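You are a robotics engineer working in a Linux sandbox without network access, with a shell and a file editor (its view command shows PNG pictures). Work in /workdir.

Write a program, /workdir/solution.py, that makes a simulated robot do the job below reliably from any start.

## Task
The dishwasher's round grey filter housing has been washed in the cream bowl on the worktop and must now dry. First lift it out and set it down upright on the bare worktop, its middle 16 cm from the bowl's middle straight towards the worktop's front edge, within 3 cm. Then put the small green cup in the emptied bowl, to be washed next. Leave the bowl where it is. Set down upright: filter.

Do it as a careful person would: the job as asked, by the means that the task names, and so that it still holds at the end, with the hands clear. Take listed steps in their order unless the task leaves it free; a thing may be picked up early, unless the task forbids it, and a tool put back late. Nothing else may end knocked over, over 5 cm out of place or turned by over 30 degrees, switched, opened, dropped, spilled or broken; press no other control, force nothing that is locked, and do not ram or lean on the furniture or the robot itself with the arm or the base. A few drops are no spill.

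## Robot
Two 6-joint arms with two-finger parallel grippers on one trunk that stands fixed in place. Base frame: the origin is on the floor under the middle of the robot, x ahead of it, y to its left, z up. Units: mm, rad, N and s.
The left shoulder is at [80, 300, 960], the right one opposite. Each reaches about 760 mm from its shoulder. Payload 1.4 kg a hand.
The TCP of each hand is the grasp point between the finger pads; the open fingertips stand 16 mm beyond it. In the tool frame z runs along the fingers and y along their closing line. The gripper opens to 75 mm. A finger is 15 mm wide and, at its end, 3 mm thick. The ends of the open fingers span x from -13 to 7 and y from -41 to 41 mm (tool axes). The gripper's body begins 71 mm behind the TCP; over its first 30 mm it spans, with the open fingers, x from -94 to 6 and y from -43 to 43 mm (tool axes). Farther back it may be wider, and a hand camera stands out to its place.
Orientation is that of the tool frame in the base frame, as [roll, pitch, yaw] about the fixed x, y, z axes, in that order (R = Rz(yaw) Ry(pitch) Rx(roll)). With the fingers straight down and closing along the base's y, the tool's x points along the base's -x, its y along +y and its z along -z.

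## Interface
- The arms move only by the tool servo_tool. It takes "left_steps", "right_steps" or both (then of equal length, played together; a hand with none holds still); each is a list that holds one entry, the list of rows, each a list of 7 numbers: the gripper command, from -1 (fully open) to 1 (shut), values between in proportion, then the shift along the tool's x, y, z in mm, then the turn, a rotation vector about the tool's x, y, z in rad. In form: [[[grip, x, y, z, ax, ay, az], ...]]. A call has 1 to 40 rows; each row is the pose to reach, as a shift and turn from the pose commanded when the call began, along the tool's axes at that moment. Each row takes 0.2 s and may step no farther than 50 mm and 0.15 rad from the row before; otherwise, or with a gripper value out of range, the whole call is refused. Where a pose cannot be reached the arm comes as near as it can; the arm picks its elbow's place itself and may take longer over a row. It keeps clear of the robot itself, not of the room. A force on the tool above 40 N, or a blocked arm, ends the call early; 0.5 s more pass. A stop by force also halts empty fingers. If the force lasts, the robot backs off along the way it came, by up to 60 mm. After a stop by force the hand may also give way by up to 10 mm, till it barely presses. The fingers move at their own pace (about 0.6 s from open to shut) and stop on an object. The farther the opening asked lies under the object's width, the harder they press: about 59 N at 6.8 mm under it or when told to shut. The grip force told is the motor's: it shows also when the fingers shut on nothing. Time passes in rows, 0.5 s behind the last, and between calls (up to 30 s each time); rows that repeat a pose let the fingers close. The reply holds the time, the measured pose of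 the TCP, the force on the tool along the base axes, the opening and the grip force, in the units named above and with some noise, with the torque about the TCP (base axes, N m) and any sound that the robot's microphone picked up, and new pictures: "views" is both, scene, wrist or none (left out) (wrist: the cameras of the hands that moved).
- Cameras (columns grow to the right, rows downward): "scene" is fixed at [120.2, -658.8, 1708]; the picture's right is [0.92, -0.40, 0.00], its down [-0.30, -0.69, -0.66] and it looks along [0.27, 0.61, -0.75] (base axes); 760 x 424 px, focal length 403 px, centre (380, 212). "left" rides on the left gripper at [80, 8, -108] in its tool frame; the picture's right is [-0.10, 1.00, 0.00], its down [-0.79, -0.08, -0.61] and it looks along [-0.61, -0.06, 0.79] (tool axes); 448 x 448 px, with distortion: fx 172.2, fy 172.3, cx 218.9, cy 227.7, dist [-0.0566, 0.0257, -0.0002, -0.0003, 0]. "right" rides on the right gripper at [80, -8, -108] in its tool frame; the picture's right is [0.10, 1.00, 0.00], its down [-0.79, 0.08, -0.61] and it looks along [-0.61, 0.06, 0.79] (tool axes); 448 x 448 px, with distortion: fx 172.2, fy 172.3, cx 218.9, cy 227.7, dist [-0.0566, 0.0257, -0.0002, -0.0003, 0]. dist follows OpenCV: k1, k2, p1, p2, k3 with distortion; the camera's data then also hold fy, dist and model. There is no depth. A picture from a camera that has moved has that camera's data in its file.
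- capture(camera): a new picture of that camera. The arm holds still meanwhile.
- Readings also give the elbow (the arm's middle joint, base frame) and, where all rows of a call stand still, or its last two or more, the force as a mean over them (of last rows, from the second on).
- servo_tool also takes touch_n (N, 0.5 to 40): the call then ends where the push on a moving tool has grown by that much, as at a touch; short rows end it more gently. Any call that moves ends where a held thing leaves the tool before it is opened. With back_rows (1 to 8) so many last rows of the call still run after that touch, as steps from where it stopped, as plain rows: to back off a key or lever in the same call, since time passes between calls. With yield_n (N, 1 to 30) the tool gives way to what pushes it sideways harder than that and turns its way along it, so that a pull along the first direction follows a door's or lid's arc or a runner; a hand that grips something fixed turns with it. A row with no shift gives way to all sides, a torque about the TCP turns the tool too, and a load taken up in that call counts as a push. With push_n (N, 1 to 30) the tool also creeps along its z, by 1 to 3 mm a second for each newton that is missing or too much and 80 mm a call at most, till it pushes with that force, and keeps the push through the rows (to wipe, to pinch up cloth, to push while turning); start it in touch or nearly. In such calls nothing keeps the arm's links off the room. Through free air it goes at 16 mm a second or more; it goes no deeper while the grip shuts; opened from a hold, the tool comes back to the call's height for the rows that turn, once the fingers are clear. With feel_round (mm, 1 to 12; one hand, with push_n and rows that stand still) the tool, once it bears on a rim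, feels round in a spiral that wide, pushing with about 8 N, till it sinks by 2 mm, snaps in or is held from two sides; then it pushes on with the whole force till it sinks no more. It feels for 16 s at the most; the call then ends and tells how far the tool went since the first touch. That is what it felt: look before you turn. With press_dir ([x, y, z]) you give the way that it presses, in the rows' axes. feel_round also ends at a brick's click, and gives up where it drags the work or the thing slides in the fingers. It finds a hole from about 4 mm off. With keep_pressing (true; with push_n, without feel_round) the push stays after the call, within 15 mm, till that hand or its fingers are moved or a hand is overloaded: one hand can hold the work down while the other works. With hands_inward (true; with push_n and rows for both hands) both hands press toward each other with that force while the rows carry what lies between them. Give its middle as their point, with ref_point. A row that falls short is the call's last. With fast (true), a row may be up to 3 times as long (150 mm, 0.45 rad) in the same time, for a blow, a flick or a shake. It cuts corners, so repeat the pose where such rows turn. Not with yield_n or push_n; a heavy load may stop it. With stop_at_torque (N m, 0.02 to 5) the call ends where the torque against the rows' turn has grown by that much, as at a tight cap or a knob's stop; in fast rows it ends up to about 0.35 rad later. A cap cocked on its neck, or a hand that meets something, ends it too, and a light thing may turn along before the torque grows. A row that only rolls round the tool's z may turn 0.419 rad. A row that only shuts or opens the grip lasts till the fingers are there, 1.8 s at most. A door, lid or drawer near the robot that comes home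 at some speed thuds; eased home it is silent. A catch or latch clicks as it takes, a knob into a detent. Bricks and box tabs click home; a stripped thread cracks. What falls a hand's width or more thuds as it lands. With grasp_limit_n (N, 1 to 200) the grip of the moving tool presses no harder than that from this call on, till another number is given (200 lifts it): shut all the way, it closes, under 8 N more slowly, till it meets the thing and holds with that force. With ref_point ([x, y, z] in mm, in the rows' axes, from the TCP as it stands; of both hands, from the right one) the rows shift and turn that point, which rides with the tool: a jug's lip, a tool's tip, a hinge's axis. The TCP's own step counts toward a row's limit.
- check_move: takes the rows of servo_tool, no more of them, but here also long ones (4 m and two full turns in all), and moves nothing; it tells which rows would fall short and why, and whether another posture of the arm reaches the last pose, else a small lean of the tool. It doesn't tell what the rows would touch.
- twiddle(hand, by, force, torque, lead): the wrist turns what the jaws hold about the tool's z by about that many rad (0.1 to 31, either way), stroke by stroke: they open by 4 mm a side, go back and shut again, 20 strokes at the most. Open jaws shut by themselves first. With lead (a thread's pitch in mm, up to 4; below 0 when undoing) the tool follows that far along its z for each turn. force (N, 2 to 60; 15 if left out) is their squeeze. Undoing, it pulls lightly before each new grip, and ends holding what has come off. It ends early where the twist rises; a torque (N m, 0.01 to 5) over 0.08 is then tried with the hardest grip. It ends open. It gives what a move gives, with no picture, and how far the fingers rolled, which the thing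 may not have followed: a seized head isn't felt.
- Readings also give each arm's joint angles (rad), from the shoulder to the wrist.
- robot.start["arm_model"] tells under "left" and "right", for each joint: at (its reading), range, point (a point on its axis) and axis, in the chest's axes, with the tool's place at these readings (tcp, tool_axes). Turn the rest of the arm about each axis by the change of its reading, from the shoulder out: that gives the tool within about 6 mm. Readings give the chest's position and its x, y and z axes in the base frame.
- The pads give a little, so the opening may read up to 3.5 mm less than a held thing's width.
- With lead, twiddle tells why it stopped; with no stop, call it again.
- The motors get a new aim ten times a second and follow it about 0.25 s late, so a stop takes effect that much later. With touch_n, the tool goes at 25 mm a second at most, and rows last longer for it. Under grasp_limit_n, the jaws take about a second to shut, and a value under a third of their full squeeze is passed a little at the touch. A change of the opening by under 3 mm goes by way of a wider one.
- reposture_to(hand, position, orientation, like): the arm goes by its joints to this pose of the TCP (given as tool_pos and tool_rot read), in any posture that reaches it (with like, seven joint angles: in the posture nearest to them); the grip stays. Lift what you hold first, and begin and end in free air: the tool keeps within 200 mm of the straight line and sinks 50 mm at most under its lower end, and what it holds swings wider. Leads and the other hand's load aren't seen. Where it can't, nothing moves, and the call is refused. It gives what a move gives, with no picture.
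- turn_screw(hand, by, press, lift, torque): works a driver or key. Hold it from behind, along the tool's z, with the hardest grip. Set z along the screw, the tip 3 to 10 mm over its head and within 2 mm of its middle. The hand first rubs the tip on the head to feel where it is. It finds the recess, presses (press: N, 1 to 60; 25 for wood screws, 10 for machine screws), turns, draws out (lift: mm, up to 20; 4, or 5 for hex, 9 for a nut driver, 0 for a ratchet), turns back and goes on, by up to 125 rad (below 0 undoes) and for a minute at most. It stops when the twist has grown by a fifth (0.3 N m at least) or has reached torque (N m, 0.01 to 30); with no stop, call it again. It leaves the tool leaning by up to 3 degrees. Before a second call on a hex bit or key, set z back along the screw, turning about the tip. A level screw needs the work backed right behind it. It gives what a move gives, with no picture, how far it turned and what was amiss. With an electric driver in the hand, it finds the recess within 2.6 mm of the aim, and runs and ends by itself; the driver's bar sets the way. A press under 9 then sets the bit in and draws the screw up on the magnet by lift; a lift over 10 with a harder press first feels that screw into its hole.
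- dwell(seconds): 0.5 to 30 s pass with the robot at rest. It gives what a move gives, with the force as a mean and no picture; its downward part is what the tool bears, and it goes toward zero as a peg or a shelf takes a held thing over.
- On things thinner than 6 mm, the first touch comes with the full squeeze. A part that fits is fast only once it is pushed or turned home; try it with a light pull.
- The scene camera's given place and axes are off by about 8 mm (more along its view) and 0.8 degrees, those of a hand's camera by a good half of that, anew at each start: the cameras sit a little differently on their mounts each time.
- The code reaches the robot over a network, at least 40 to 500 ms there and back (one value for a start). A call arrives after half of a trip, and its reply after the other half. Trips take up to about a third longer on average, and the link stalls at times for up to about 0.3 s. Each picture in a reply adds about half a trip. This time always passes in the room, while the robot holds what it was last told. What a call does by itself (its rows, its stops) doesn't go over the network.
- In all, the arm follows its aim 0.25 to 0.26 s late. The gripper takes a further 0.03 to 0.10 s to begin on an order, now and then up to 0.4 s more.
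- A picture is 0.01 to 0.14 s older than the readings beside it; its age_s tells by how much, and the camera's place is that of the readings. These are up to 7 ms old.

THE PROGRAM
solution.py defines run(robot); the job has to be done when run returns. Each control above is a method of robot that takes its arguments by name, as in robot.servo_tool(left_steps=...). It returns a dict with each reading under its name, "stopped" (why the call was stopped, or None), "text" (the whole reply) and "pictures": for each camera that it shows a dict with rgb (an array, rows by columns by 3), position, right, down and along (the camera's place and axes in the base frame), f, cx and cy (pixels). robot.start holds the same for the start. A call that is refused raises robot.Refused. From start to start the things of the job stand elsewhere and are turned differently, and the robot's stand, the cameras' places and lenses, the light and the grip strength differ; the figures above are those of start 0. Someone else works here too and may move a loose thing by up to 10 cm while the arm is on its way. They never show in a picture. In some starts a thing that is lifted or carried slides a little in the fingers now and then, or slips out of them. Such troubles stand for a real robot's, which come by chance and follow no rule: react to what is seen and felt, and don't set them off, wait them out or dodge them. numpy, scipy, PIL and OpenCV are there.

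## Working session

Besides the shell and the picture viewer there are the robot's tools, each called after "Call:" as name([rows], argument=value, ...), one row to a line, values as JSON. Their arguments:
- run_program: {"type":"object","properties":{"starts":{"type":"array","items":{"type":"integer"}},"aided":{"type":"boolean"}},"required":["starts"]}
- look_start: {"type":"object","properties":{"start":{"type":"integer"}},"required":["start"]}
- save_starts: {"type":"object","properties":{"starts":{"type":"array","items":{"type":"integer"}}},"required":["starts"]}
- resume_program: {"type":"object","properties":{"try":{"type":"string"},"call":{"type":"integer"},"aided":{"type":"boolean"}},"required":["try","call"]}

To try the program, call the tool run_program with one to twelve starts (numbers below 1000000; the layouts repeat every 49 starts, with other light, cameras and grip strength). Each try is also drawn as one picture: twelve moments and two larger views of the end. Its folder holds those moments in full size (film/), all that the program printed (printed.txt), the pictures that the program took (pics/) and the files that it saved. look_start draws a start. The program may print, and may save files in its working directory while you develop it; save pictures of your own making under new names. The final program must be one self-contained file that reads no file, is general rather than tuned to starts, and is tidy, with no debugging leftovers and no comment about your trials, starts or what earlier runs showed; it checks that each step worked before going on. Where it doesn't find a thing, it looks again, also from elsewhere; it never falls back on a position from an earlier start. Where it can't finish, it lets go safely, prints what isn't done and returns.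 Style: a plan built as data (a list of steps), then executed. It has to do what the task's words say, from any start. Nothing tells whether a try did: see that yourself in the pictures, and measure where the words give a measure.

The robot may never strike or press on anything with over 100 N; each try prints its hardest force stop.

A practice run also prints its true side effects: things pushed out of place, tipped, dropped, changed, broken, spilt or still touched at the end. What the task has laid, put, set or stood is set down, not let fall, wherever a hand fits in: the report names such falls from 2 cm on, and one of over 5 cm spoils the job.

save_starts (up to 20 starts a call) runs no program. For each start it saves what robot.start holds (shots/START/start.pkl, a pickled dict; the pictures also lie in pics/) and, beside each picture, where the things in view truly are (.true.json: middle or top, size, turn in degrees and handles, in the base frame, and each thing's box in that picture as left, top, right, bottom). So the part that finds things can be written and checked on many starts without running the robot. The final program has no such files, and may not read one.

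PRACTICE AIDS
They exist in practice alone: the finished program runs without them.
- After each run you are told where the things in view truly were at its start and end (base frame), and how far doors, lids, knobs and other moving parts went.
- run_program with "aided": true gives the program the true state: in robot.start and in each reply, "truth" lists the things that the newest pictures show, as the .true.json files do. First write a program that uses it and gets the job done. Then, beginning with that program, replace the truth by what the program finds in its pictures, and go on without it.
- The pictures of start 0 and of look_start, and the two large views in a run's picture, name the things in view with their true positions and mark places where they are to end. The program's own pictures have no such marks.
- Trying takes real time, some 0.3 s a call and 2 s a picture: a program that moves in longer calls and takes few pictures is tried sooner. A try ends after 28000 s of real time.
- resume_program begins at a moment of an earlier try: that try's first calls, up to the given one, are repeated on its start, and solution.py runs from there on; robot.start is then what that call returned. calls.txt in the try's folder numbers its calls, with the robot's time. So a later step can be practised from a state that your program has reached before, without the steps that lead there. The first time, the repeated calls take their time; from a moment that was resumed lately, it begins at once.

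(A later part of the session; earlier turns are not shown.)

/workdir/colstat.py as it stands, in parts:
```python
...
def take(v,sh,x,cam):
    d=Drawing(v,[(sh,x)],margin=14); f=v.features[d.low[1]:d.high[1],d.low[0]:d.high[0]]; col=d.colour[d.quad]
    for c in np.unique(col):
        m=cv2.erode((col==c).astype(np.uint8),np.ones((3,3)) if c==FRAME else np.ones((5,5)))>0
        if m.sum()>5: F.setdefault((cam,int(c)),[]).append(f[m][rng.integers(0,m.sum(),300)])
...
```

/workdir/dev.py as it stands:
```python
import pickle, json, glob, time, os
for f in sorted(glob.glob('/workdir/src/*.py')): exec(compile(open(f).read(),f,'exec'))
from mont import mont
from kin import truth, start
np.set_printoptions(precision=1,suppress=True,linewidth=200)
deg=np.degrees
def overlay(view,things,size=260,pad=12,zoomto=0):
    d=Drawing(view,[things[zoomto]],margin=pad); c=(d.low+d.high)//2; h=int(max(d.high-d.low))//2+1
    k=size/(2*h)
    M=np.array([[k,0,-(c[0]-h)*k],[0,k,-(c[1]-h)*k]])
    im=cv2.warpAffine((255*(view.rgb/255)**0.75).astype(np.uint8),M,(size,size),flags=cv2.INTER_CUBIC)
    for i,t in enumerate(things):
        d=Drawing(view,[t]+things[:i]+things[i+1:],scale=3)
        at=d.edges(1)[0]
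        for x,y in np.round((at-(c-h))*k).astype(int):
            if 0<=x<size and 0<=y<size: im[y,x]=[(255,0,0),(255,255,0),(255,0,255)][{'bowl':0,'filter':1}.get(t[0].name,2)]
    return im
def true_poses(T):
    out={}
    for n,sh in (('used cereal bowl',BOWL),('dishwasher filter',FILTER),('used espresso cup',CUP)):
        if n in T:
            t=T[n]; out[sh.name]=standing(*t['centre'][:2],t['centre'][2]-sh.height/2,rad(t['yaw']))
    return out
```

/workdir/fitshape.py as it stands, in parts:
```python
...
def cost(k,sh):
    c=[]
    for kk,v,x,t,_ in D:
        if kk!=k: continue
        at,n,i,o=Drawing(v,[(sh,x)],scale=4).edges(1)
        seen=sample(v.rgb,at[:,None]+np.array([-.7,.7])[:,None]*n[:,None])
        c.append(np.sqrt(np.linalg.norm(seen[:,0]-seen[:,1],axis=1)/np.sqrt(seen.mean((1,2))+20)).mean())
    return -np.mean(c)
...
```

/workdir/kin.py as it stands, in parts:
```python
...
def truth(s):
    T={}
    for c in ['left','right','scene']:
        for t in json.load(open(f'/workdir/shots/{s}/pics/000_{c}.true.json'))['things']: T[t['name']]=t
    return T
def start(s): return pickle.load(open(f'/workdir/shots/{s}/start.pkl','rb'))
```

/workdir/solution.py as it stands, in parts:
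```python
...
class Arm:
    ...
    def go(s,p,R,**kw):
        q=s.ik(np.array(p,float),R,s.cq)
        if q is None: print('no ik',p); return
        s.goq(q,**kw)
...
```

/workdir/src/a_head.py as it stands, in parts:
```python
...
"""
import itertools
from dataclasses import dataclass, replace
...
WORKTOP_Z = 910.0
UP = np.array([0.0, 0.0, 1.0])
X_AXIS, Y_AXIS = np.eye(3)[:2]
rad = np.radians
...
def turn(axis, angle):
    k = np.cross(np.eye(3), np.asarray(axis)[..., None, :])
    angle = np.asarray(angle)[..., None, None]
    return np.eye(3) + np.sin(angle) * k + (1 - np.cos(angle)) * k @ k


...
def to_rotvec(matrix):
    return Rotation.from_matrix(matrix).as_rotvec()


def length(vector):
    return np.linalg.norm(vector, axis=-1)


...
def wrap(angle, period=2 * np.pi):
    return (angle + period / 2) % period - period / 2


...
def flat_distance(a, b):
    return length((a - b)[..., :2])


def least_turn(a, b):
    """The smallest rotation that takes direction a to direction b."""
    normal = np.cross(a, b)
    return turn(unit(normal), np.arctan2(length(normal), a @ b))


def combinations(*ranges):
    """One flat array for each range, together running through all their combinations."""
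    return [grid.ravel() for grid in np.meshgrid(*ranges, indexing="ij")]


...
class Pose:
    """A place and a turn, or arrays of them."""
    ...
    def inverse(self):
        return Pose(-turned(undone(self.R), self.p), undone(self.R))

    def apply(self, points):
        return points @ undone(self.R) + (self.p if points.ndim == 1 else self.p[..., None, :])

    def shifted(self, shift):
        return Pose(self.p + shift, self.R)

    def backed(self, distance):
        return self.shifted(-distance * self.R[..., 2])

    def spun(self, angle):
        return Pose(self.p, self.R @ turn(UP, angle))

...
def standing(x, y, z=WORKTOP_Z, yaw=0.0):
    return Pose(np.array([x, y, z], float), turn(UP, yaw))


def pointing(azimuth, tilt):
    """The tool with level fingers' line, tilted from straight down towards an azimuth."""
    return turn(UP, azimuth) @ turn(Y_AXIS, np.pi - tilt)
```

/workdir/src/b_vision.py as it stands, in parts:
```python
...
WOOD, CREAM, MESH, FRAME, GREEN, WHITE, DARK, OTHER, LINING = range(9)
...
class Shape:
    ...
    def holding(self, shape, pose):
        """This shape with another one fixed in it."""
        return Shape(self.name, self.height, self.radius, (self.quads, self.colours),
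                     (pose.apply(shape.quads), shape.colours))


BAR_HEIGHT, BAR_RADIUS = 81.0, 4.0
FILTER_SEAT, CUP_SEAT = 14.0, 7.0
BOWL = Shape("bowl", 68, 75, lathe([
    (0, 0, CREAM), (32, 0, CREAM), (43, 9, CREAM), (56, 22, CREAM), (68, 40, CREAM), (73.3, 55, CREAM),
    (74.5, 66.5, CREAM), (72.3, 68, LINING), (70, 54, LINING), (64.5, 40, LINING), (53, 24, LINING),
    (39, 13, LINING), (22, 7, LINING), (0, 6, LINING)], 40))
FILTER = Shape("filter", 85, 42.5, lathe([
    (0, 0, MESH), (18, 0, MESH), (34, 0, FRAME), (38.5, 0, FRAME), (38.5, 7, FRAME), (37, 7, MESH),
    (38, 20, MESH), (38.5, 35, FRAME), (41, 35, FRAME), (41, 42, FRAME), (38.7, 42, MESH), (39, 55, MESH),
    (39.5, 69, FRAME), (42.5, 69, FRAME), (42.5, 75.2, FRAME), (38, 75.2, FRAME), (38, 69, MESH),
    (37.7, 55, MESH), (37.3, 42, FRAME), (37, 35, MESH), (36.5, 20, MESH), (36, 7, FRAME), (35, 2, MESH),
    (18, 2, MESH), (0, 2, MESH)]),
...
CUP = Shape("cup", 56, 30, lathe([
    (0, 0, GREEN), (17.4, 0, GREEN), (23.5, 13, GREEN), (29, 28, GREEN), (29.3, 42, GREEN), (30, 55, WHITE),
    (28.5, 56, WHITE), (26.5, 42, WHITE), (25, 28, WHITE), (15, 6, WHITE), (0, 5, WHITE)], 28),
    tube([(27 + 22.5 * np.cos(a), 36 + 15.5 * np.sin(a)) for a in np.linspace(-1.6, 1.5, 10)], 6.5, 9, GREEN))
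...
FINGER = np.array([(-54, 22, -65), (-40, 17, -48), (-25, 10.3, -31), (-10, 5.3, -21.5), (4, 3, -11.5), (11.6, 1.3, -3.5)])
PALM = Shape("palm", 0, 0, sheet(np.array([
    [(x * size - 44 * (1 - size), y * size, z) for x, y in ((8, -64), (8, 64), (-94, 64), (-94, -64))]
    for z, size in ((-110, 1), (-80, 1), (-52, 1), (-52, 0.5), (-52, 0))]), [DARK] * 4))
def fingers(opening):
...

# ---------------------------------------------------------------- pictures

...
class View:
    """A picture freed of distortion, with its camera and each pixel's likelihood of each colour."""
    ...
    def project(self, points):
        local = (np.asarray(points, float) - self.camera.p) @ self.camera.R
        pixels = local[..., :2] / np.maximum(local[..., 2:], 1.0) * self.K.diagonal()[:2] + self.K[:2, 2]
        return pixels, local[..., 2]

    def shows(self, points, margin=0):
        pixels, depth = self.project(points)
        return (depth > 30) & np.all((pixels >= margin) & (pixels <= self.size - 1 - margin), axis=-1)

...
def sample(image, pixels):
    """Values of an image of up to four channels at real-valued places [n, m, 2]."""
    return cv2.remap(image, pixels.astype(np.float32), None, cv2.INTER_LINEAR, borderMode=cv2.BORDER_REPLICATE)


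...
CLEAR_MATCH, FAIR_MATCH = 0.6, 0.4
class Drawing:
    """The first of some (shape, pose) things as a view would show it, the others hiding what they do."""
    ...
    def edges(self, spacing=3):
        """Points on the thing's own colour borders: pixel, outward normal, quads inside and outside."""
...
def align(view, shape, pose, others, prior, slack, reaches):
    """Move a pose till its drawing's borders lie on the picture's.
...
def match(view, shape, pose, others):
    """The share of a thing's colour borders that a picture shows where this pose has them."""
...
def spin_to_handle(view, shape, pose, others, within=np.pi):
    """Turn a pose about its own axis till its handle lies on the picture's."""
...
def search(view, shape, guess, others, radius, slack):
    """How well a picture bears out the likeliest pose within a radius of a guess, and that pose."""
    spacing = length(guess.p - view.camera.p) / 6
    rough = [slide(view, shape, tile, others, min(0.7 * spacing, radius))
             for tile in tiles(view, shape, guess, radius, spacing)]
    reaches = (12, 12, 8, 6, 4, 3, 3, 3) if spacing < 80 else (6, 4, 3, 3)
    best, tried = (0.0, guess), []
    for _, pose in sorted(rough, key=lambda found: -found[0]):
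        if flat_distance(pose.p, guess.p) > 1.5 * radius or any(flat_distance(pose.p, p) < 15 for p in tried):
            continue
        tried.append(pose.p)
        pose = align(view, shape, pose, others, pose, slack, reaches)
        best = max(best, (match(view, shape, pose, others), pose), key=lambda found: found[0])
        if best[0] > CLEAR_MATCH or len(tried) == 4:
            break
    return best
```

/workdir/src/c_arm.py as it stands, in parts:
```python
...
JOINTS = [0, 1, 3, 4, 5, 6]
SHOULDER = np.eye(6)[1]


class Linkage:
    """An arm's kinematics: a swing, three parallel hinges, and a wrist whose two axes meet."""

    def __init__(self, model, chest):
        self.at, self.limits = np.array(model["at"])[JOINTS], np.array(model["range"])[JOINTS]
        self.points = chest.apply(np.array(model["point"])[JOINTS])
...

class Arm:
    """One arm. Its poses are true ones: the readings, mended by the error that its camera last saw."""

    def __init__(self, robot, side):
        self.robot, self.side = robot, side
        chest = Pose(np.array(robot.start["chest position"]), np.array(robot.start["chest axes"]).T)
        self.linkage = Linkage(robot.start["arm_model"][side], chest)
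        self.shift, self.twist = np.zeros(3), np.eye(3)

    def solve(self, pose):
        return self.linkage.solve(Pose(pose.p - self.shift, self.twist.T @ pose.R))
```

```bash
cd /workdir && python - <<'E'
s=open('src/b_vision.py').read()
s=s.replace('''        pose = align(view, shape, pose, others, pose, slack, reaches)
        best = max(''','''        start, pose = pose, align(view, shape, pose, others, pose, slack, reaches)
        if shape in (CUP, FILTER):
            pose = align(view, shape, spin_to_handle(view, shape, pose, others), others, start, slack, (3, 3))
        best = max(''')
open('src/b_vision.py','w').write(s)

s=open('src/c_arm.py').read()
s=s[:s.index('class Arm:')].replace('''SHOULDER = np.eye(6)[1]
''','''SHOULDER = np.eye(6)[1]
FRICTION = np.array([2.5, 11, 5, 7, 5, 5.5]) / 1000  # how far each joint trails its aim
FULL_OPENING = 75.0


class Setback(Exception):
    """A step didn't work out."""
''')+'''class Arm:
    """One arm. Its poses are true ones: the readings, mended by the error that its camera last saw."""

    def __init__(self, robot, side):
        self.robot, self.side = robot, side
        chest = Pose(np.array(robot.start["chest position"]), np.array(robot.start["chest axes"]).T)
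        self.linkage = Linkage(robot.start["arm_model"][side], chest)
        self.shift, self.twist = np.zeros(3), np.eye(3)
        self.camera_offsets = []
        self.grip = -1.0
        self.read(robot.start)
        self.aim, self.way = self.angles, np.zeros(6)

    def read(self, reply):
        self.reading = Pose(np.array(reply[f"{self.side}_tool_pos"]),
                            Rotation.from_euler("xyz", reply[f"{self.side}_tool_rot"]).as_matrix())
        self.angles = self.linkage.solve(self.reading)[0]
        self.opening = reply[f"{self.side}_gripper_width"]
        return reply

    def mended(self, pose):
        return Pose(pose.p + self.shift, self.twist @ pose.R)

    def mend(self, correction):
        tool = correction @ self.tool
        self.shift, self.twist = tool.p - self.reading.p, tool.R @ self.reading.R.T

    @property
    def tool(self):
        return self.mended(self.reading)

    @property
    def parts(self):
        return [(fingers(self.opening), self.tool), (PALM, self.tool)]

    def solve(self, pose):
        return self.linkage.solve(Pose(pose.p - self.shift, self.twist.T @ pose.R))

    def angles_for(self, pose):
        angles, reach, travel = self.solve(pose)
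        if reach < 1 or travel < 0.01:
            raise Setback(f"a pose is out of the {self.side} arm's reach")
        return angles

    def view(self):
        """A new picture. Where open fingers show in it, they tell how the camera sits on its mount."""
        picture = self.read(self.robot.capture(camera=self.side))["pictures"][self.side]
        view = View(picture, self.tool @ self.reading.inverse())
        if self.opening > FULL_OPENING - 3:
            (shape, tool), palm = self.parts
            seen = align(view, shape, tool, [palm], tool, (6, 6, rad(0.3)), (12, 8, 6, 4, 3, 3, 3))
            self.camera_offsets.append((match(view, shape, seen, [palm]), (tool.inverse() @ seen).p))
        clearest = sorted(self.camera_offsets, key=lambda offset: -offset[0])[:3]
        if clearest:
            view.camera = view.camera.shifted(-self.tool.R @ np.median([offset for _, offset in clearest], axis=0))
        return view

    def play(self, aims, pace):
        """Lead the joints through some aims, the tool going pace mm a row at most."""
        path = [self.aim]
        for aim in aims:
            fine = self.linkage.pose(np.linspace(path[-1], aim, 21))
            steps = fine[:-1].inverse() @ fine[1:]
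            rows = 20 * max(length(steps.p).max(), 400 * length(to_rotvec(steps.R)).max()) / pace
            path.extend(np.linspace(path[-1], aim, int(rows) + 2)[1:])
        for first in range(0, len(path) - 1, 40):
            poses = self.linkage.pose(np.array(path[first:first + 41]))
            steps = poses[0].inverse() @ poses[1:]
            rows = np.c_[np.full(len(steps.p), self.grip), steps.p, to_rotvec(steps.R)]
            reply = self.read(self.robot.servo_tool(**{f"{self.side}_steps": [rows.tolist()]}))
            if reply["stopped"] or "out of reach" in reply["text"]:
                self.aim, self.way = self.angles, np.zeros(6)
                raise Setback(f"the {self.side} arm stopped short: {reply['stopped'] or 'out of reach'}")
        self.aim = path[-1]

    def follow(self, waypoints, pace=20):
        """Take the joints through some angles, aiming beyond them by as much as they trail."""
        sag = np.clip(self.aim - self.angles - FRICTION * self.way, -0.04, 0.04)
        aims, last = [], self.angles
        for angles in waypoints:
            self.way = np.where(np.abs(angles - last) > 0.0015, np.sign(angles - last), self.way)
            lead = sag + FRICTION * self.way
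            aims += [angles + lead] if aims else [last + lead, angles + lead]
            last = angles
        self.play(aims + aims[-1:], pace)

    def reach(self, pose, tolerance=2.0, pace=10):
        for _ in range(3):
            self.follow([self.angles_for(pose)], pace)
            if length(self.tool.p - pose.p) < tolerance:
                break
        if length(self.tool.p - pose.p) > tolerance + 6:
            raise Setback(f"something is in the {self.side} hand's way")

    def lower(self, pose, depth):
        """Sink from a pose till the hand stops following, then stop pressing. True if it did stop."""
        self.follow([self.angles_for(pose.shifted(UP * 8)), self.angles_for(pose)], 10)
        lead, first = self.aim - self.angles, self.tool
        for sunk in np.arange(4, depth, 4):
            before = self.tool.p[2]
            self.play(2 * [self.angles_for(first.shifted(-UP * sunk)) + lead], 10)
            if before - self.tool.p[2] < 1.5 and self.tool.p[2] - first.p[2] + sunk > 6:
                self.play(2 * [self.angles + lead], 10)
                return True
        return False

    def open_to(self, opening):
        self.grip = 1 - 2 * opening / FULL_OPENING
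        self.play(2 * [self.aim], 10)

    def rest_pose(self, swing):
        """The tool drawn back from the worktop and swung outward, as the readings have it."""
        base = self.linkage.points[0]
        azimuth = swing * np.sign(base[1])
        return Pose(np.r_[base[:2], WORKTOP_Z] + turn(UP, azimuth) @ (240, 0, 180), pointing(azimuth, rad(30)))

    def reposture(self, pose):
        self.read(self.robot.reposture_to(hand=self.side, position=pose.p.tolist(),
                                          orientation=Rotation.from_matrix(pose.R).as_euler("xyz").tolist()))
        self.aim = self.linkage.solve(pose)[0]
        self.way = np.sign(self.aim - self.angles)
'''
open('src/c_arm.py','w').write(s)
E
cat > src/d_plan.py <<'E'


# ---------------------------------------------------------------- choosing grasps and paths

FINGER_TIP, FINGER_ROOT = 16.0, -71.0
# The palm with the wrist, and the camera on its stalk, as boxes in the tool frame.
HAND_BOXES = np.array([[(-94, -55, -200), (8, 55, FINGER_ROOT)], [(8, -24, -135), (97, 24, -102)]])
HAND_POINTS = np.array([point for low, high in HAND_BOXES for point in itertools.product(*np.linspace(low, high, 3).T)]
                       + list(itertools.product((-4, 7), (-40, 0, 40), (-30, FINGER_TIP))))
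APPROACH = 35.0
AZIMUTHS = rad(np.arange(0, 360, 10))


def hand_gap(tool, opening, points):
    """How near the hand comes to some points; below 0 where one lies inside it."""
    x, y, z = np.moveaxis(tool.inverse().apply(points).astype(np.float32), -1, 0)
    thick, back = (np.interp(z, FINGER[:, 0], FINGER[:, k]) for k in (1, 2))
    gaps = []
    for low, high in [((back, opening / 2, FINGER_ROOT), (7, opening / 2 + thick, FINGER_TIP)), *HAND_BOXES]:
        beyond = [np.maximum(a - value, value - b) for value, a, b in zip((x, np.abs(y), z), low, high)]
        outside = np.sqrt(sum(np.maximum(part, 0) ** 2 for part in beyond))
        gaps.append((outside + np.minimum(np.maximum.reduce(beyond), 0)).min(-1))
    return np.min(gaps, axis=0)


class Handling:
    """The ways to hold a thing: tool poses [azimuth, style] in its own frame, each with a cost."""

    def __init__(self, shape, styles, azimuths, opening, width, leans):
        self.opening, self.width, self.leans = opening, width, leans
        self.grasps = Pose(np.zeros(3), turn(UP, AZIMUTHS[:, None])) @ styles
        self.costs = np.full(self.grasps.p.shape[:2], np.inf)
        self.costs[azimuths] = np.exp(-(hand_gap(self.grasps[azimuths], opening, shape.corners) - 5) / 1.5) / 2


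def by_the_bar():
    tilt, roll, slant = combinations(rad(np.arange(0, 56, 5)), rad([-90, 90]), rad(np.arange(-10, 51, 10)))
    styles = Pose(UP * BAR_HEIGHT, pointing(0, tilt) @ turn(UP, roll) @ turn(Y_AXIS, -slant)).backed(2)
    return Handling(FILTER, styles, np.abs(np.cos(AZIMUTHS)) < 0.01, 24.0, 2 * BAR_RADIUS, rad([0]))


def by_the_sides():
    tilt = rad(np.arange(15, 66, 5))
    styles = Pose(np.tile(UP * 45, (len(tilt), 1)), pointing(0, tilt))
    return Handling(CUP, styles, AZIMUTHS >= 0, FULL_OPENING, 2 * CUP.radius, rad([0, 5, 10, 15]))


HANDLING = {FILTER: by_the_bar(), CUP: by_the_sides()}


@dataclass(frozen=True)
class Move:
    """One carry: the arm, its tool's pose in the thing's frame, and the thing's pose when let go."""
    cost: float
    arm: Arm
    grasp: Pose
    place: Pose


def pose_costs(arm, tools, opening, obstacles, costs=0.0):
    """How awkward each tool pose is to reach and leave, by the room that joints and hand have left."""
    ways = [tools, tools.backed(APPROACH)]
    for way in ways:
        angles, reach, travel = arm.solve(way)
        costs = costs + np.where((reach > 3) & (travel > 0.03), np.exp(-reach / 10) + np.exp(-travel / 0.06), np.inf)
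        costs += 0.1 * (angles[..., 4] - np.pi / 2) ** 2
        costs += np.exp(-(way.apply(HAND_POINTS)[..., 2].min(-1) - WORKTOP_Z - 4) / 6)
    for way, (shape, pose) in itertools.product(ways, obstacles):
        near = (costs < 3) & (flat_distance(way.p, pose.p) < 280)
        costs[near] += np.exp(-(hand_gap(way[near], opening, pose.apply(shape.corners)) - 3) / 6) / 2
    return np.where(costs < 3, costs, np.inf)


def leaning(pose, grasp, lean):
    """A held thing's pose, tipped so that the tool lies flatter by lean."""
    return Pose(pose.p, pose.R @ turn(grasp.R[..., 1], -lean))


def lean_cost(lean):
    return (lean / rad(25)) ** 2


def place_costs(arm, shape, spot, obstacles):
    """The cost of letting go on a spot, by the hand's azimuth and style."""
    handling = HANDLING[shape]
    return np.min([pose_costs(arm, leaning(standing(*spot), handling.grasps, lean) @ handling.grasps,
                              handling.opening, obstacles, lean_cost(lean)) for lean in handling.leans], axis=0)


def by_yaw(costs):
    """Costs [hand's azimuth, style] as [thing's yaw, azimuth in its frame, style]."""
    steps = np.arange(len(AZIMUTHS))
    return costs[np.add.outer(steps, steps) % len(steps)]


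def best_move(arms, shape, pose, targets, obstacles):
    """The cheapest carry to one of some (spot, further cost by the thing's yaw there) targets."""
    handling, moves = HANDLING[shape], []
    turning = 0.02 * wrap(AZIMUTHS - pose.yaw) ** 2
    for arm in arms:
        picks = pose_costs(arm, pose @ handling.grasps, handling.opening, obstacles, handling.costs)
        for spot, further in targets if picks.min() < np.inf else []:
            costs = picks + by_yaw(place_costs(arm, shape, spot, obstacles)) + (turning + further)[:, None, None]
            yaw, *grasp = np.unravel_index(np.argmin(costs), costs.shape)
            moves.append(Move(costs.min(), arm, handling.grasps[tuple(grasp)], standing(*spot, AZIMUTHS[yaw])))
    return min((move for move in moves if move.cost < np.inf), key=lambda move: move.cost, default=None)


def halt_targets(arms, shape, spot, halts, obstacles):
    """Spots where the thing could be set down on its way, each with the cost of going on from there."""
    handling = HANDLING[shape]
    endings = [place_costs(arm, shape, spot, obstacles).min(0) + handling.costs for arm in arms]
    targets = []
    for halt in halts:
        tools = standing(*halt) @ handling.grasps
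        onward = [by_yaw(pose_costs(arm, tools, handling.opening, obstacles)) + ending
                  for arm, ending in zip(arms, endings)]
        targets.append((halt, np.min(onward, axis=(0, 2, 3)) + 0.4))
    return sorted(targets, key=lambda target: np.sort(target[1])[:12].mean())[:12]


def best_place(arm, shape, grasp, place, obstacles):
    """The cheapest pose near a planned one to let go of a thing as it now lies in the hand."""
    handling = HANDLING[shape]
    spin, lean = combinations(rad(np.arange(-40, 41, 5)), handling.leans)
    places = leaning(Pose(np.tile(place.p, (len(spin), 1)), place.spun(spin).R), grasp, lean)
    costs = pose_costs(arm, places @ grasp, handling.opening, obstacles, lean_cost(lean) + spin ** 2)
    if costs.min() == np.inf:
        raise Setback(f"the {shape.name} can't be set down as it is held")
    return places[np.argmin(costs)]


def headroom(arm, path, points, obstacles, margin):
    """The least shoulder lift that keeps some points of the tool frame above everything along a path."""
    for lift in np.arange(0, 0.7, 0.01):
        swept = arm.mended(arm.linkage.pose(path - lift * SHOULDER)).apply(points)
        floor = np.full(swept.shape[:-1], WORKTOP_Z)
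        for shape, pose in obstacles:
            corners, middle = pose.apply(shape.corners), pose.apply(shape.middle)
            over = flat_distance(swept, middle) < flat_distance(corners, middle).max() + margin
            floor[over] = floor[over].clip(corners[:, 2].max())
        if (swept[..., 2] > floor + margin).all():
            break
    return lift * SHOULDER


def travel(arm, goal, points, obstacles, margin, pace):
    """Go up as far as needed and across to above some joint angles."""
    lift = headroom(arm, np.linspace(arm.angles, goal, 25), points, obstacles, margin)
    arm.follow([arm.angles - lift, goal - lift], pace)
E
cat > src/e_job.py <<'E'


# ---------------------------------------------------------------- keeping track of things

SEATS = {FILTER: FILTER_SEAT, CUP: CUP_SEAT}
WORK_AREA, WORK_RADIUS = standing(550, 30), 420.0
REST_SWING = rad(40)


class Room:
    """The arms, and where the things were last seen."""

    def __init__(self, robot):
        self.robot = robot
        self.arms = [Arm(robot, side) for side in ("left", "right")]
        self.poses = {}
        self.overview = None

    def others(self, *shapes):
        return [(shape, pose) for shape, pose in self.poses.items() if shape not in shapes]

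    def in_bowl(self, shape):
        return shape is not BOWL and flat_distance(self.poses[shape].p, self.poses[BOWL].p) < 55

    def rest(self, arm, swing=REST_SWING):
        pose = arm.rest_pose(swing)
        goal = arm.linkage.solve(pose)[0]
        if self.poses and np.abs(goal - arm.angles).max() > 0.05:
            travel(arm, goal, HAND_POINTS, self.others(), 35, 40)
        arm.reposture(pose)

    def views(self):
        """Pictures of the worktop from ever other places, each with how far off its camera may be."""
        for swing in (REST_SWING, 0, -REST_SWING / 2):
            for arm in self.arms:
                self.rest(arm, swing)
            self.overview = View(self.robot.capture(camera="scene")["pictures"]["scene"])
            yield self.overview, (40, 5, rad(1))
            for arm in self.arms if swing <= 0 else []:
                yield arm.view(), (60, 20, rad(4))

    def find(self, view, shape, found, slack):
        """Look for a thing in the bowl, near where it was, and then all over the worktop."""
        guesses = [(WORK_AREA, WORK_RADIUS)]
        if shape in self.poses:
            guesses.insert(0, (standing(*self.poses[shape].p[:2], yaw=self.poses[shape].yaw), 130))
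        if shape in SEATS:
            guesses.insert(0, (found[BOWL].shifted(UP * SEATS[shape]), 20))
        for guess, radius in guesses:
            fit, pose = search(view, shape, guess, list(found.items()), radius, slack)
            if fit > FAIR_MATCH:
                return pose

    def survey(self):
        """Draw the hands back and find all the things anew."""
        found = {}
        for view, slack in self.views():
            for shape in (BOWL, FILTER, CUP):
                if shape not in found and (shape is BOWL or BOWL in found):
                    pose = self.find(view, shape, found, slack)
                    if pose is not None:
                        found[shape] = pose
            if len(found) == 3:
                break
        else:
            raise Setback("not found: " + ", ".join(s.name for s in (BOWL, FILTER, CUP) if s not in found))
        self.poses = {shape: standing(*pose.p[:2], yaw=pose.yaw) for shape, pose in found.items()}
        for shape in filter(self.in_bowl, SEATS):
            self.poses[shape] = self.poses[shape].shifted(UP * SEATS[shape])
        for arm in self.arms:
            self.rest(arm)

    def sight(self, arm, shape, view, hidden, doubt):
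        """Find a thing in a hand's picture. What differs from where it was is the arm's error, unless it has moved.

        hidden are the things that aren't where they were last seen. Returns whether the thing has moved.
        """
        base = BOWL if self.in_bowl(shape) else shape
        group = [base] + [s for s in SEATS if base is BOWL and s not in hidden and self.in_bowl(s)]
        model, known = base, self.poses[base]
        for member in group[1:]:
            model = model.holding(member, known.inverse() @ self.poses[member])
        others = arm.parts + list(hidden.items()) + self.others(*group, *hidden)
        slack = (doubt, 0.7 * doubt, rad(1.5 + doubt / 12))
        for radius in (doubt, 130):
            fit, seen = search(view, model, known, others, radius, slack)
            if fit > FAIR_MATCH:
                break
        else:
            raise Setback(f"the {shape.name} isn't in the {arm.side} hand's picture")
        righting = least_turn(seen.R[:, 2], known.R[:, 2])
        offset = seen.apply(base.middle) - known.apply(base.middle)
        moved = length(offset[:2]) > doubt
        pose = Pose(known.p + moved * offset * (1, 1, 0), righting @ seen.R)
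        for member in group:
            self.poses[member] = pose @ known.inverse() @ self.poses[member]
        correction = pose @ seen.inverse()
        arm.mend(correction)
        view.camera = correction @ view.camera
        if shape is not base:
            others, pose = arm.parts + self.others(shape), self.poses[shape]
            pose = align(view, shape, pose, others, pose, (8, 3, rad(2)), (6, 4, 3, 3, 3))
            self.poses[shape] = spin_to_handle(view, shape, pose, others)
        return moved

    def bare_spots(self, shape):
        """Spots between a thing and the bowl, off the worktop's edge, with nothing but wood near them."""
        here, bowl = self.poses[shape].p, self.poses[BOWL].p
        front = min(here[0], bowl[0] - FILTER_DISTANCE) + 25
        low, high = sorted((here[1], bowl[1]))
        spots = np.c_[tuple(combinations(np.arange(front, front + 200, 40), np.arange(low - 40, high + 60, 40), [WORKTOP_Z]))]
        around = np.concatenate([radius * turn(UP, AZIMUTHS)[..., 0] for radius in (12, 24, 36, 48)])
        for spot in spots:
            taken = any(flat_distance(spot, pose.p) < other.radius + 85 for other, pose in self.others(shape))
            if not taken and self.overview.shows(spot):
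                seen = sample(self.overview.colour[..., :4], self.overview.project(spot + around)[0][None])
                if seen[..., [WOOD, CREAM]].sum(-1).mean() > 0.93:
                    yield spot


# ---------------------------------------------------------------- carrying one thing

class Carry:
    """Taking a thing to a spot given from the bowl, or to a halt on the way there. Each step checks itself."""

    def __init__(self, room, shape, offset):
        self.room, self.shape, self.offset = room, shape, offset
        self.handling = HANDLING[shape]
        self.move = self.grasp = None

    @property
    def arm(self):
        return self.move.arm

    @property
    def obstacles(self):
        return self.room.others(self.shape)

    @property
    def wanted_tool(self):
        return self.room.poses[self.shape] @ self.move.grasp

    @property
    def laden_points(self):
        return np.r_[HAND_POINTS, self.grasp.inverse().apply(self.shape.corners[::5])]

    def choose(self, arms=None):
        room, shape = self.room, self.shape
        targets = [(room.poses[BOWL].p + self.offset, 0)]
        move = best_move(arms or room.arms, shape, room.poses[shape], targets, self.obstacles)
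        if move is None or move.cost > 1.1:
            targets += halt_targets(room.arms, shape, targets[0][0], room.bare_spots(shape), self.obstacles)
            move = best_move(arms or room.arms, shape, room.poses[shape], targets, self.obstacles)
        if move is None:
            raise Setback(f"no hand can take the {shape.name} to its place")
        self.move = move

    def look_from_above(self):
        """Hover high over the thing, look, and choose anew, till the hand hovers over the grasp that it will take."""
        self.arm.open_to(FULL_OPENING)
        for _ in range(4):
            arm, aimed, things = self.arm, self.wanted_tool, self.room.others()
            goal = arm.angles_for(aimed.backed(APPROACH))
            goal = goal - headroom(arm, goal[None], HAND_POINTS, things, 50)
            travel(arm, goal, HAND_POINTS, things, 35, 40)
            arm.follow([goal])
            self.room.sight(arm, self.shape, arm.view(), {}, 45)
            self.choose([arm])
            change = aimed.inverse() @ self.wanted_tool
            if length(change.p) < 20 and length(to_rotvec(change.R)) < rad(23):
                return
        raise Setback(f"the {self.shape.name} isn't found twice in one place")

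    def close_in(self):
        """Near the thing along the fingers, looking again at each stop."""
        arm = self.arm
        arm.open_to(self.handling.opening)
        for distance, rise in ((APPROACH + 10, 15), (APPROACH - 5, 0)):
            for _ in range(3):
                arm.reach(self.wanted_tool.backed(distance).shifted(UP * rise), 2 + rise / 4)
                before = self.wanted_tool.inverse() @ arm.tool
                if self.room.sight(arm, self.shape, arm.view(), {}, 20):
                    raise Setback(f"the {self.shape.name} has been moved")
                if length((self.wanted_tool.inverse() @ arm.tool).p - before.p) < 4 + rise:
                    break
        for distance in (APPROACH / 2, 0):
            arm.reach(self.wanted_tool.backed(distance), 2.5, 6)

    def grip(self):
        self.grasp = self.room.poses[self.shape].inverse() @ self.arm.tool
        self.arm.open_to(0)
        self.check_hold()

    def check_hold(self):
        if not -5.5 < self.arm.opening - self.handling.width < 6:
            raise Setback(f"the {self.shape.name} isn't in the fingers: they are {self.arm.opening:.0f} mm apart")

    def check_grasp(self):
        """See how the thing lies in the hand. Returns the picture."""
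        arm, view = self.arm, self.arm.view()
        self.check_hold()
        held, others = arm.tool @ self.grasp.inverse(), arm.parts + self.obstacles
        seen = align(view, self.shape, held, others, held, (8, 8, rad(6)), (8, 6, 4, 3, 3, 3))
        self.grasp = seen.inverse() @ arm.tool
        return view

    def bring(self):
        """Lift the thing clear and take it to above its place."""
        arm = self.arm
        goal = arm.angles_for(best_place(arm, self.shape, self.grasp, self.move.place, self.obstacles) @ self.grasp)
        travel(arm, goal, self.laden_points, self.obstacles, 25, 20)
        view = self.check_grasp()
        if flat_distance(self.move.place.p, self.room.poses[BOWL].p) < 1:
            self.room.sight(arm, BOWL, view, {self.shape: arm.tool @ self.grasp.inverse()}, 45)
            self.move = replace(self.move, place=replace(self.move.place, p=self.room.poses[BOWL].p + self.offset))

    def set_down(self):
        arm = self.arm
        place = best_place(arm, self.shape, self.grasp, self.move.place, self.obstacles)
        tool = place @ self.grasp
        travel(arm, arm.angles_for(tool), self.laden_points, self.obstacles, 15, 15)
        arm.reach(tool.shifted(UP * 35), 4)
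        if not arm.lower(tool.shifted(UP * 18), 55):
            raise Setback(f"the {self.shape.name} finds nothing to stand on")
        self.check_hold()

    def let_go(self):
        arm = self.arm
        if self.grasp is not None:
            held = arm.tool @ self.grasp.inverse()
            self.room.poses[self.shape] = standing(*held.p[:2], yaw=held.yaw)
        self.grasp = None
        arm.open_to(self.handling.opening)
        arm.follow([arm.solve(arm.tool.backed(distance))[0] for distance in (APPROACH / 2, APPROACH)], 8)

    def give_up(self):
        """Leave the hand empty and free, setting down what it still holds."""
        if self.move is None:
            return
        if self.arm.grip > 0.9 and self.arm.opening > 2 and self.grasp is not None:
            held = self.arm.tool @ self.grasp.inverse()
            self.arm.lower(self.arm.tool.shifted(-UP * 8), held.p[2] - WORKTOP_Z + 30)
        self.let_go()


# ---------------------------------------------------------------- the plan

FILTER_DISTANCE = 160.0
ROUNDS = 9


@dataclass(frozen=True)
class Goal:
    """A thing is to stand at an offset from the bowl, within a tolerance; steps are how it gets there."""
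    words: str
    shape: Shape
    offset: np.ndarray
    tolerance: float
    steps: list

    def is_met(self, poses):
        return flat_distance(poses[self.shape].p, poses[BOWL].p + self.offset) < self.tolerance


CARRY_STEPS = [Carry.choose, Carry.look_from_above, Carry.close_in, Carry.grip, Carry.bring, Carry.set_down,
               Carry.let_go]
PLAN = [
    Goal("stand the filter on the worktop in front of the bowl", FILTER, -FILTER_DISTANCE * X_AXIS, 18, CARRY_STEPS),
    Goal("put the cup in the bowl", CUP, CUP_SEAT * UP, 40, CARRY_STEPS),
]


def run(robot):
    room, pending = Room(robot), PLAN
    for round_number in range(ROUNDS + 1):
        carry = None
        try:
            room.survey()
            pending = [goal for goal in PLAN if not goal.is_met(room.poses)]
            if not pending or round_number == ROUNDS:
                break
            carry = Carry(room, pending[0].shape, pending[0].offset)
            for step in pending[0].steps:
                step(carry)
        except (Setback, robot.Refused) as setback:
            print(f"Setback: {setback}")
            if carry is None:
                break
            with contextlib.suppress(Setback, robot.Refused):
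                carry.give_up()
    print("\n".join(f"Not done: {goal.words}" for goal in pending) or "Done.")
E
sed -i 's/^import itertools/import contextlib\nimport itertools/' src/a_head.py
cat > debug.py <<'E'


# ======================================================================== development logging
import pickle as _pk, time as _tm, traceback as _tb
np.set_printoptions(precision=1, suppress=True, linewidth=220)
_L = open("trace.txt", "w"); _N = [0]; _IMS = []; _REC = []; _T = {}
def _log(*a):
    print(*a, file=_L); _L.flush()
def _lean(R): return np.degrees(to_rotvec(least_turn(UP, R[:, 2])))[:2]
def _ps(p): return f"{p.p} lean{_lean(p.R)} yaw{np.degrees(p.yaw):.0f}"
def _overlay(view, things, label, size=300):
    d = Drawing(view, things[:1], margin=14); c = (d.low + d.high) // 2; h = int(max(d.high - d.low)) // 2 + 1; k = size / (2 * h)
    im = cv2.warpAffine((255 * (view.rgb / 255) ** 0.75).astype(np.uint8), np.array([[k, 0, -(c[0] - h) * k], [0, k, -(c[1] - h) * k]]), (size, size), flags=cv2.INTER_CUBIC)
    for i, t in enumerate(things):
        if t[0].name == "palm": continue
        for x, y in np.round((Drawing(view, [t] + things[:i] + things[i + 1:], scale=3).edges(2)[0] - (c - h)) * k).astype(int):
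            if 0 <= x < size and 0 <= y < size: im[y, x] = {"bowl": (255, 0, 0), "filter": (255, 255, 0), "cup": (255, 0, 255)}.get(t[0].name, (0, 255, 255))
    cv2.putText(im, f"{_N[0]} {label}", (3, 14), 0, 0.45, (255, 255, 0), 1); _IMS.append(im)
class _Proxy:
    def __init__(s, r): s.r = r; s.start = r.start; s.Refused = r.Refused
    def __getattr__(s, n):
        f = getattr(s.r, n)
        def g(**k):
            o = f(**k); _N[0] += 1; _T["last"] = o
            if o.get("stopped") or "out of reach" in o["text"] or "sound" in o["text"] or "heard" in o["text"]:
                _log(f"  #{_N[0]} !!", o.get("stopped"), [l for l in o["text"].split("\n") if not l.startswith(("left_", "right_", "chest", "left j", "right j"))])
            if "truth" in o and n == "capture":
                _log(f"  #{_N[0]} truth", [(t["name"].split()[-1], t["centre"], t.get("yaw"), t.get("tilt")) for t in o["truth"] if t["name"].split()[-1] in ("filter", "bowl", "cup")])
            return o
        return g
def _wrap(owner, name, after):
    f = owner[name] if isinstance(owner, dict) else getattr(owner, name)
    def g(*a, **k):
        r = f(*a, **k); after(r, *a, **k); return r
    g.__name__ = name
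    owner.__setitem__(name, g) if isinstance(owner, dict) else setattr(owner, name, g)
    return g
def _after_search(r, view, shape, guess, others, radius, slack):
    _log(f"  #{_N[0]} search {shape.name} r{radius:.0f} fit {r[0]:.2f} d{r[1].apply(shape.middle) - guess.apply(shape.middle)} {_ps(r[1])}")
_wrap(globals(), "search", _after_search)
def _after_play(r, a, aims, pace):
    cmd = a.linkage.pose(a.aim)
    _log(f"  #{_N[0]} {a.side[0]} t{_T['last']['clock']} at {a.tool.p} cmd-read {cmd.p - a.reading.p} sag {1000 * (a.aim - a.angles - FRICTION * a.way)} w{a.opening} F{_T['last'][a.side + '_force']}")
_wrap(Arm, "play", _after_play)
_wrap(Arm, "reach", lambda r, a, pose, *x: _log(f"     reach err {a.tool.p - pose.p} {np.degrees(to_rotvec(a.tool.R @ pose.R.T))}"))
_wrap(Arm, "view", lambda r, a: a.opening > 72 and _log(f"  #{_N[0]} mount {a.camera_offsets[-1][0]:.2f} {a.camera_offsets[-1][1]}"))
def _after_sight(r, room, arm, shape, view, hidden, doubt):
    _log(f"  #{_N[0]} sight {shape.name} moved {r} shift {arm.shift} twist {np.degrees(to_rotvec(arm.twist))} {_ps(room.poses[shape])}")
    _overlay(view, [(shape, room.poses[shape])] + arm.parts + room.others(shape, *hidden) + list(hidden.items()), "sight")
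_wrap(Room, "sight", _after_sight)
def _after_survey(r, room):
    _log(f"#{_N[0]} SURVEY", {s.name: _ps(p) for s, p in room.poses.items()})
    _overlay(room.overview, room.others(), "survey")
_wrap(Room, "survey", _after_survey)
def _after_choose(r, c, arms=None):
    t = c.wanted_tool; p = c.move.place @ c.move.grasp
    f = lambda t: f"az{np.degrees(np.arctan2(t.R[1, 2], t.R[0, 2])):.0f} t{np.degrees(np.arccos(-t.R[2, 2])):.0f} r{c.arm.solve(t)[1]:.0f}"
    _log(f"  choose {c.shape.name} {c.arm.side} cost {c.move.cost:.2f} {f(t)} -> {f(p)} place {_ps(c.move.place)}")
_wrap(Carry, "choose", _after_choose)
def _after_grasp(view, c):
    g = c.grasp.inverse(); h = c.arm.tool @ g
    _log(f"  #{_N[0]} in hand {g.apply(c.shape.middle)} planned {c.move.grasp.inverse().apply(c.shape.middle)} turn {np.degrees(to_rotvec(g.R @ c.move.grasp.R))} {_ps(h)}")
    _overlay(view, [(c.shape, h)] + c.arm.parts, "held")
_wrap(Carry, "check_grasp", _after_grasp)
def _step(f):
    def g(c):
        _log(f"#{_N[0]} STEP {f.__name__} cpu {_tm.process_time():.0f}"); return getattr(Carry, f.__name__)(c)
    return g
CARRY_STEPS[:] = [_step(f) for f in CARRY_STEPS]
_print = print
def print(*a, **k):
    _print(*a, **k)
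    if "file" not in k: _log(f"#{_N[0]} PRINT", *a)
_run = run
def run(robot):
    try:
        _run(_Proxy(robot))
    except Exception:
        _log(_tb.format_exc()); _print(_tb.format_exc()[-900:])
    finally:
        n = len(_IMS); W = np.zeros((-(-n // 6) * 300 or 1, 1800, 3), np.uint8)
        for i, im in enumerate(_IMS): W[i // 6 * 300:i // 6 * 300 + 300, i % 6 * 300:i % 6 * 300 + 300] = im
        cv2.imwrite("fits.jpg", W[:, :, ::-1])
E
cat > build.sh <<'E'
#!/bin/sh
cd /workdir
if [ "$1" = final ]; then cat src/*.py > solution.py; else cat src/*.py debug.py > solution.py; fi
python -c "import ast;ast.parse(open('/workdir/solution.py').read())"; wc -l solution.py
E
chmod +x build.sh; cp solution.py old_experiment.py; ./build.sh
cat > t3.py <<'E'
from dev import *
import sys
class R: pass
np.set_printoptions(precision=0)
for s in range(int(sys.argv[1]),40,2):
    r=R();r.start=start(s);T=true_poses(truth(s));t0=time.time()
    room=Room(r);v=room.overview=View(r.start['pictures']['scene']);found={}
    for sh in (BOWL,FILTER,CUP):
        p=room.find(v,sh,found,(40,5,rad(1)))
        if p is not None: found[sh]=p
        if BOWL not in found: break
    out=' '.join(f"{sh.name} {(p.p-T[sh.name].p)} {deg(wrap(p.yaw-T[sh.name].yaw,sh.period)):.0f} m{match(v,sh,p,[(a,b) for a,b in found.items() if a is not sh]):.2f}" for sh,p in found.items())+f' {time.time()-t0:.1f}s'
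    room.poses={BOWL:T['bowl'],FILTER:T['filter'],CUP:T['cup']};t0=time.time()
    for g in PLAN+PLAN[1:]:
        if g.is_met(room.poses): continue
        c=Carry(room,g.shape,g.offset)
        try: c.choose()
        except Setback as e: out+=' '+str(e);break
        room.poses[g.shape]=c.move.place;out+=f' | {c.arm.side[0]} {c.move.cost:.2f} {c.move.place.p[:2]}'
    print(s,out,f'{time.time()-t0:.1f}s')
E
(OMP_NUM_THREADS=1 python t3.py 0 > /tmp/a.txt 2>&1 & OMP_NUM_THREADS=1 python t3.py 1 > /tmp/b.txt 2>&1; wait); cat /tmp/a.txt /tmp/b.txt | sort -k1,1n
```

```text
1187 solution.py
0 bowl [ 23. -13.   1.] 90 m0.59 filter [ 22. -12.  -1.] -1 m0.58 cup [19.  0. -0.] 1 m0.72 0.5s | l 0.08 [425.  50.] | r 0.60 [585.  50.] 0.9s
1 bowl [-3. -9.  2.] 90 m0.98 filter [ -2. -11.   2.] 0 m0.95 cup [10. -8. -1.] 0 m0.77 1.4s | l 0.07 [386. 150.] | l 0.66 [546. 150.] 1.1s
2 bowl [10. 12.  3.] 90 m0.80 filter [10. 11.  2.] 0 m0.84 cup [-5.  7.  0.] -0 m0.75 0.6s | l 0.09 [510. 235.] | l 0.64 [670. 235.] 0.6s
3  0.5s | l 0.07 [460. 159.] | l 0.41 [620. 159.] 0.7s
4 bowl [ 5. -7.  5.] 90 m0.85 filter [ 3. -8.  4.] -0 m0.92 cup [ -6. -19.   0.] -4 m0.75 0.7s | l 0.17 [510. 137.] | r 1.21 [514. -72.] | l 0.68 [670. 137.] 2.7s
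5 bowl [7. 4. 2.] 90 m0.92 filter [6. 3. 2.] 0 m0.87 cup [17.  8. -1.] -1 m0.80 1.1s | l 0.11 [451.  50.] | l 0.47 [611.  50.] 1.1s
6 bowl [-1. 13.  0.] 90 m0.85 filter [-2. 11. -1.] 0 m0.90 cup [ 7. 10.  1.] 2 m0.81 0.9s | l 0.16 [510. 142.] | l 0.71 [670. 142.] 0.5s
7 bowl [-9.  5. -4.] 90 m0.60 filter [-10.   7.  -2.] -0 m0.47 cup [-3. 17. -0.] -0 m0.82 1.3s | l 0.18 [510. 127.] | l 0.70 [670. 127.] 0.4s
8 bowl [0. 1. 5.] 90 m0.95 filter [-1.  2.  6.] 1 m0.97 cup [  5. -11.   0.] -2 m0.81 1.0s | l 0.08 [460. 114.] | r 1.04 [485. -48.] | l 0.36 [620. 114.] 3.5s
9 bowl [ 16. -11.  -0.] 90 m0.87 filter [ 16. -11.  -1.] -0 m0.77 cup [ 22. -11.  -0.] 2 m0.80 0.8s | l 0.29 [539. 250.] | l 1.00 [699. 250.] 0.6s
10 bowl [-19.   8.  -0.] 90 m0.71 filter [-19.   6.  -1.] -0 m0.65 cup [-27.  14.  -0.] -3 m0.77 0.5s | l 0.11 [475. 100.] | l 0.51 [635. 100.] 0.6s
11 bowl [17. -9.  3.] 90 m0.65 filter [14. -7.  4.] 2 m0.69 cup [ 10. -18.  -0.] 2 m0.81 0.9s | l 0.07 [460. 142.] | l 0.51 [620. 142.] 0.6s
12 bowl [7. 5. 5.] 90 m1.00 filter [6. 6. 6.] -0 m0.99 cup [16. -6.  0.] 3 m0.73 0.5s | l 0.12 [460.  51.] | r 0.86 [620.  51.] 0.6s
13 bowl [-1. 11.  3.] 90 m0.87 filter [-2. 12.  2.] 1 m0.81 cup [ 8. 14. -0.] 4 m0.77 1.0s | l 0.07 [472. 200.] | l 0.72 [632. 200.] 0.6s
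14 bowl [8. 2. 1.] 90 m0.92 filter [ 8.  2. -1.] -1 m0.83 0.8s | l 0.25 [523. 150.] | r 1.40 [ 503. -114.] | l 0.85 [683. 150.] 1.9s
15 bowl [-19.  -9.   0.] 90 m0.94 filter [-19. -10.  -1.] -0 m0.92 cup [-12.   2.  -0.] -2 m0.76 0.5s | l 0.15 [526. 250.] | l 0.91 [686. 250.] 0.4s
16 bowl [-29. -12.   1.] 90 m0.74 filter [-29. -14.  -0.] 0 m0.70 cup [-11.  -9.   0.] 0 m0.73 0.5s | l 0.10 [460.  90.] | r 0.96 [ 485. -120.] | l 0.40 [620.  90.] 2.7s
17 bowl [14. -1.  2.] 90 m0.91 filter [13. -3.  2.] 0 m0.76 cup [20.  5. -0.] 0 m0.77 0.7s | l 0.08 [472. 150.] | l 0.45 [632. 150.] 0.6s
18 bowl [14. -5.  1.] 90 m0.89 filter [14. -9.  0.] 0 m0.89 cup [5. 2. 0.] -2 m0.85 0.6s | l 0.08 [460. 114.] | l 0.49 [620. 114.] 0.7s
19 bowl [16. -9.  0.] 90 m0.87 filter [ 16. -10.  -1.] 0 m0.87 cup [-0. -8. -0.] -5 m0.66 0.5s | l 0.13 [460.  38.] | l 0.46 [620.  38.] 0.9s
20  0.4s | l 0.14 [510. 163.] | l 0.66 [670. 163.] 0.5s
21 bowl [-15.  17.  -1.] 90 m0.90 filter [-16.  15.  -1.] 0 m0.88 cup [-5. 22.  0.] 0 m0.78 0.4s | l 0.07 [460. 170.] | r 1.23 [ 565. -107.] | l 0.67 [620. 170.] 0.9s
22 bowl [ 8. -7. -3.] 90 m0.93 filter [ 9. -7. -5.] -2 m0.94 cup [10.  5. -1.] 2 m0.76 0.7s | l 0.07 [460. 165.] | l 0.35 [620. 165.] 0.6s
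23 bowl [ -5. -11.   2.] 90 m0.66 filter [-6. -9.  3.] -0 m0.54 cup [-10. -20.  -0.] 1 m0.73 0.7s | l 0.07 [415. 100.] | r 0.68 [575. 100.] 0.7s
24 bowl [  5. -11.   1.] 90 m0.96 filter [  5. -11.   1.] -0 m0.97 cup [ 13. -16.   0.] 0 m0.86 0.6s | r 0.13 [460. -36.] | r 0.45 [620. -36.] 0.9s
25 bowl [ 10. -15.   2.] 90 m1.00 filter [ 10. -15.   1.] 0 m0.96 cup [ 16. -13.   0.] -2 m0.77 0.6s | l 0.07 [408. 150.] | l 0.35 [568. 150.] 0.7s
26 bowl [ -9. -27.   0.] 90 m0.85 filter [ -9. -27.  -0.] -0 m0.75 cup [-23. -23.  -0.] -8 m0.62 0.6s | l 0.07 [424. 150.] | l 0.81 [584. 150.] 0.5s
27 bowl [-4. -8. -2.] 90 m0.63 filter [-5. -8. -3.] 0 m0.74 cup [-12. -11.  -0.] 3 m0.88 0.8s | l 0.11 [460.  63.] | r 1.09 [620.  63.] 1.0s
28  0.4s | l 0.17 [510. 136.] | l 0.69 [670. 136.] 0.5s
29 bowl [15. -9. -0.] 90 m0.88 filter [ 15. -10.  -2.] -0 m0.82 1.3s | l 0.07 [466. 200.] | r 0.92 [531.  35.] | l 0.39 [626. 200.] 3.1s
30 bowl [ 9. 23.  3.] 90 m0.95 filter [ 9. 21.  2.] 0 m0.92 cup [15. 16. -0.] 3 m0.78 0.5s | l 0.08 [460. 116.] | l 0.42 [620. 116.] 0.5s
31 bowl [-4. -0. -1.] 90 m0.57 filter [-6.  2.  1.] -0 m0.82 cup [-15.  -0.  -1.] 6 m0.72 0.9s | l 0.13 [510. 178.] | l 0.66 [670. 178.] 0.5s
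32 bowl [3. 2. 2.] 90 m0.96 filter [3. 2. 1.] -2 m0.94 cup [14.  6.  0.] -2 m0.65 0.7s | l 0.17 [510. 138.] | r 1.24 [527. -74.] | l 0.70 [670. 138.] 2.7s
33 bowl [-6.  2.  3.] 90 m0.80 filter [-6.  1.  2.] 0 m0.80 cup [1. 6. 0.] -1 m0.77 0.8s | l 0.35 [551. 250.] | r 2.04 [563. -37.] | l 1.49 [711. 250.] 2.8s
34 bowl [ -5. -16.  -1.] 90 m0.86 filter [ -5. -18.  -2.] 0 m0.81 cup [-10.  -1.  -0.] -1 m0.55 1.1s | l 0.07 [460. 150.] | l 0.34 [620. 150.] 0.7s
35 bowl [-18.  26.   4.] 90 m0.91 filter [-18.  24.   4.] -0 m0.81 cup [-31.  27.   0.] -2 m0.72 0.8s | l 0.10 [492. 150.] | l 0.50 [652. 150.] 0.6s
36 bowl [10. 11.  6.] 90 m0.51 cup [ 2. -2.  1.] 3 m0.77 1.5s | l 0.16 [510. 140.] | l 1.23 [670. 140.] 3.5s
37 bowl [-4. 14.  6.] 90 m0.98 filter [-4. 12.  6.] 0 m0.81 cup [-9. 19. -0.] 3 m0.75 0.9s | l 0.25 [523. 150.] | l 0.83 [683. 150.] 0.5s
38 bowl [15. 19.  1.] 90 m0.96 filter [16. 19. -1.] -0 m0.88 cup [19. 29.  0.] -0 m0.79 0.8s | l 0.17 [510. 138.] | l 0.98 [670. 138.] 0.5s
39 bowl [-1. -7.  1.] 90 m0.96 filter [-2. -7.  1.] -0 m0.98 cup [ 8. -5. -0.] 3 m0.76 0.8s | l 0.35 [551. 350.] | l 1.47 [711. 350.] 1.7s
```

```bash
cd /workdir && python - <<'E'
s=open('src/e_job.py').read()
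s=s.replace('''        for guess, radius in guesses:
            fit, pose = search(view, shape, guess, list(found.items()), radius, slack)
''','''        models = [shape]
        if shape is BOWL:
            models.insert(bool(self.poses) and not self.in_bowl(FILTER), BOWL.holding(FILTER, standing(0, 0, FILTER_SEAT)))
        for (guess, radius), model in itertools.product(guesses, models):
            fit, pose = search(view, model, guess, list(found.items()), radius, slack)
''')
open('src/e_job.py','w').write(s)
E
./build.sh; wc -l src/*
```

```text
1190 solution.py
  118 src/a_head.py
  370 src/b_vision.py
  175 src/c_arm.py
  150 src/d_plan.py
  294 src/e_job.py
 1107 total
```

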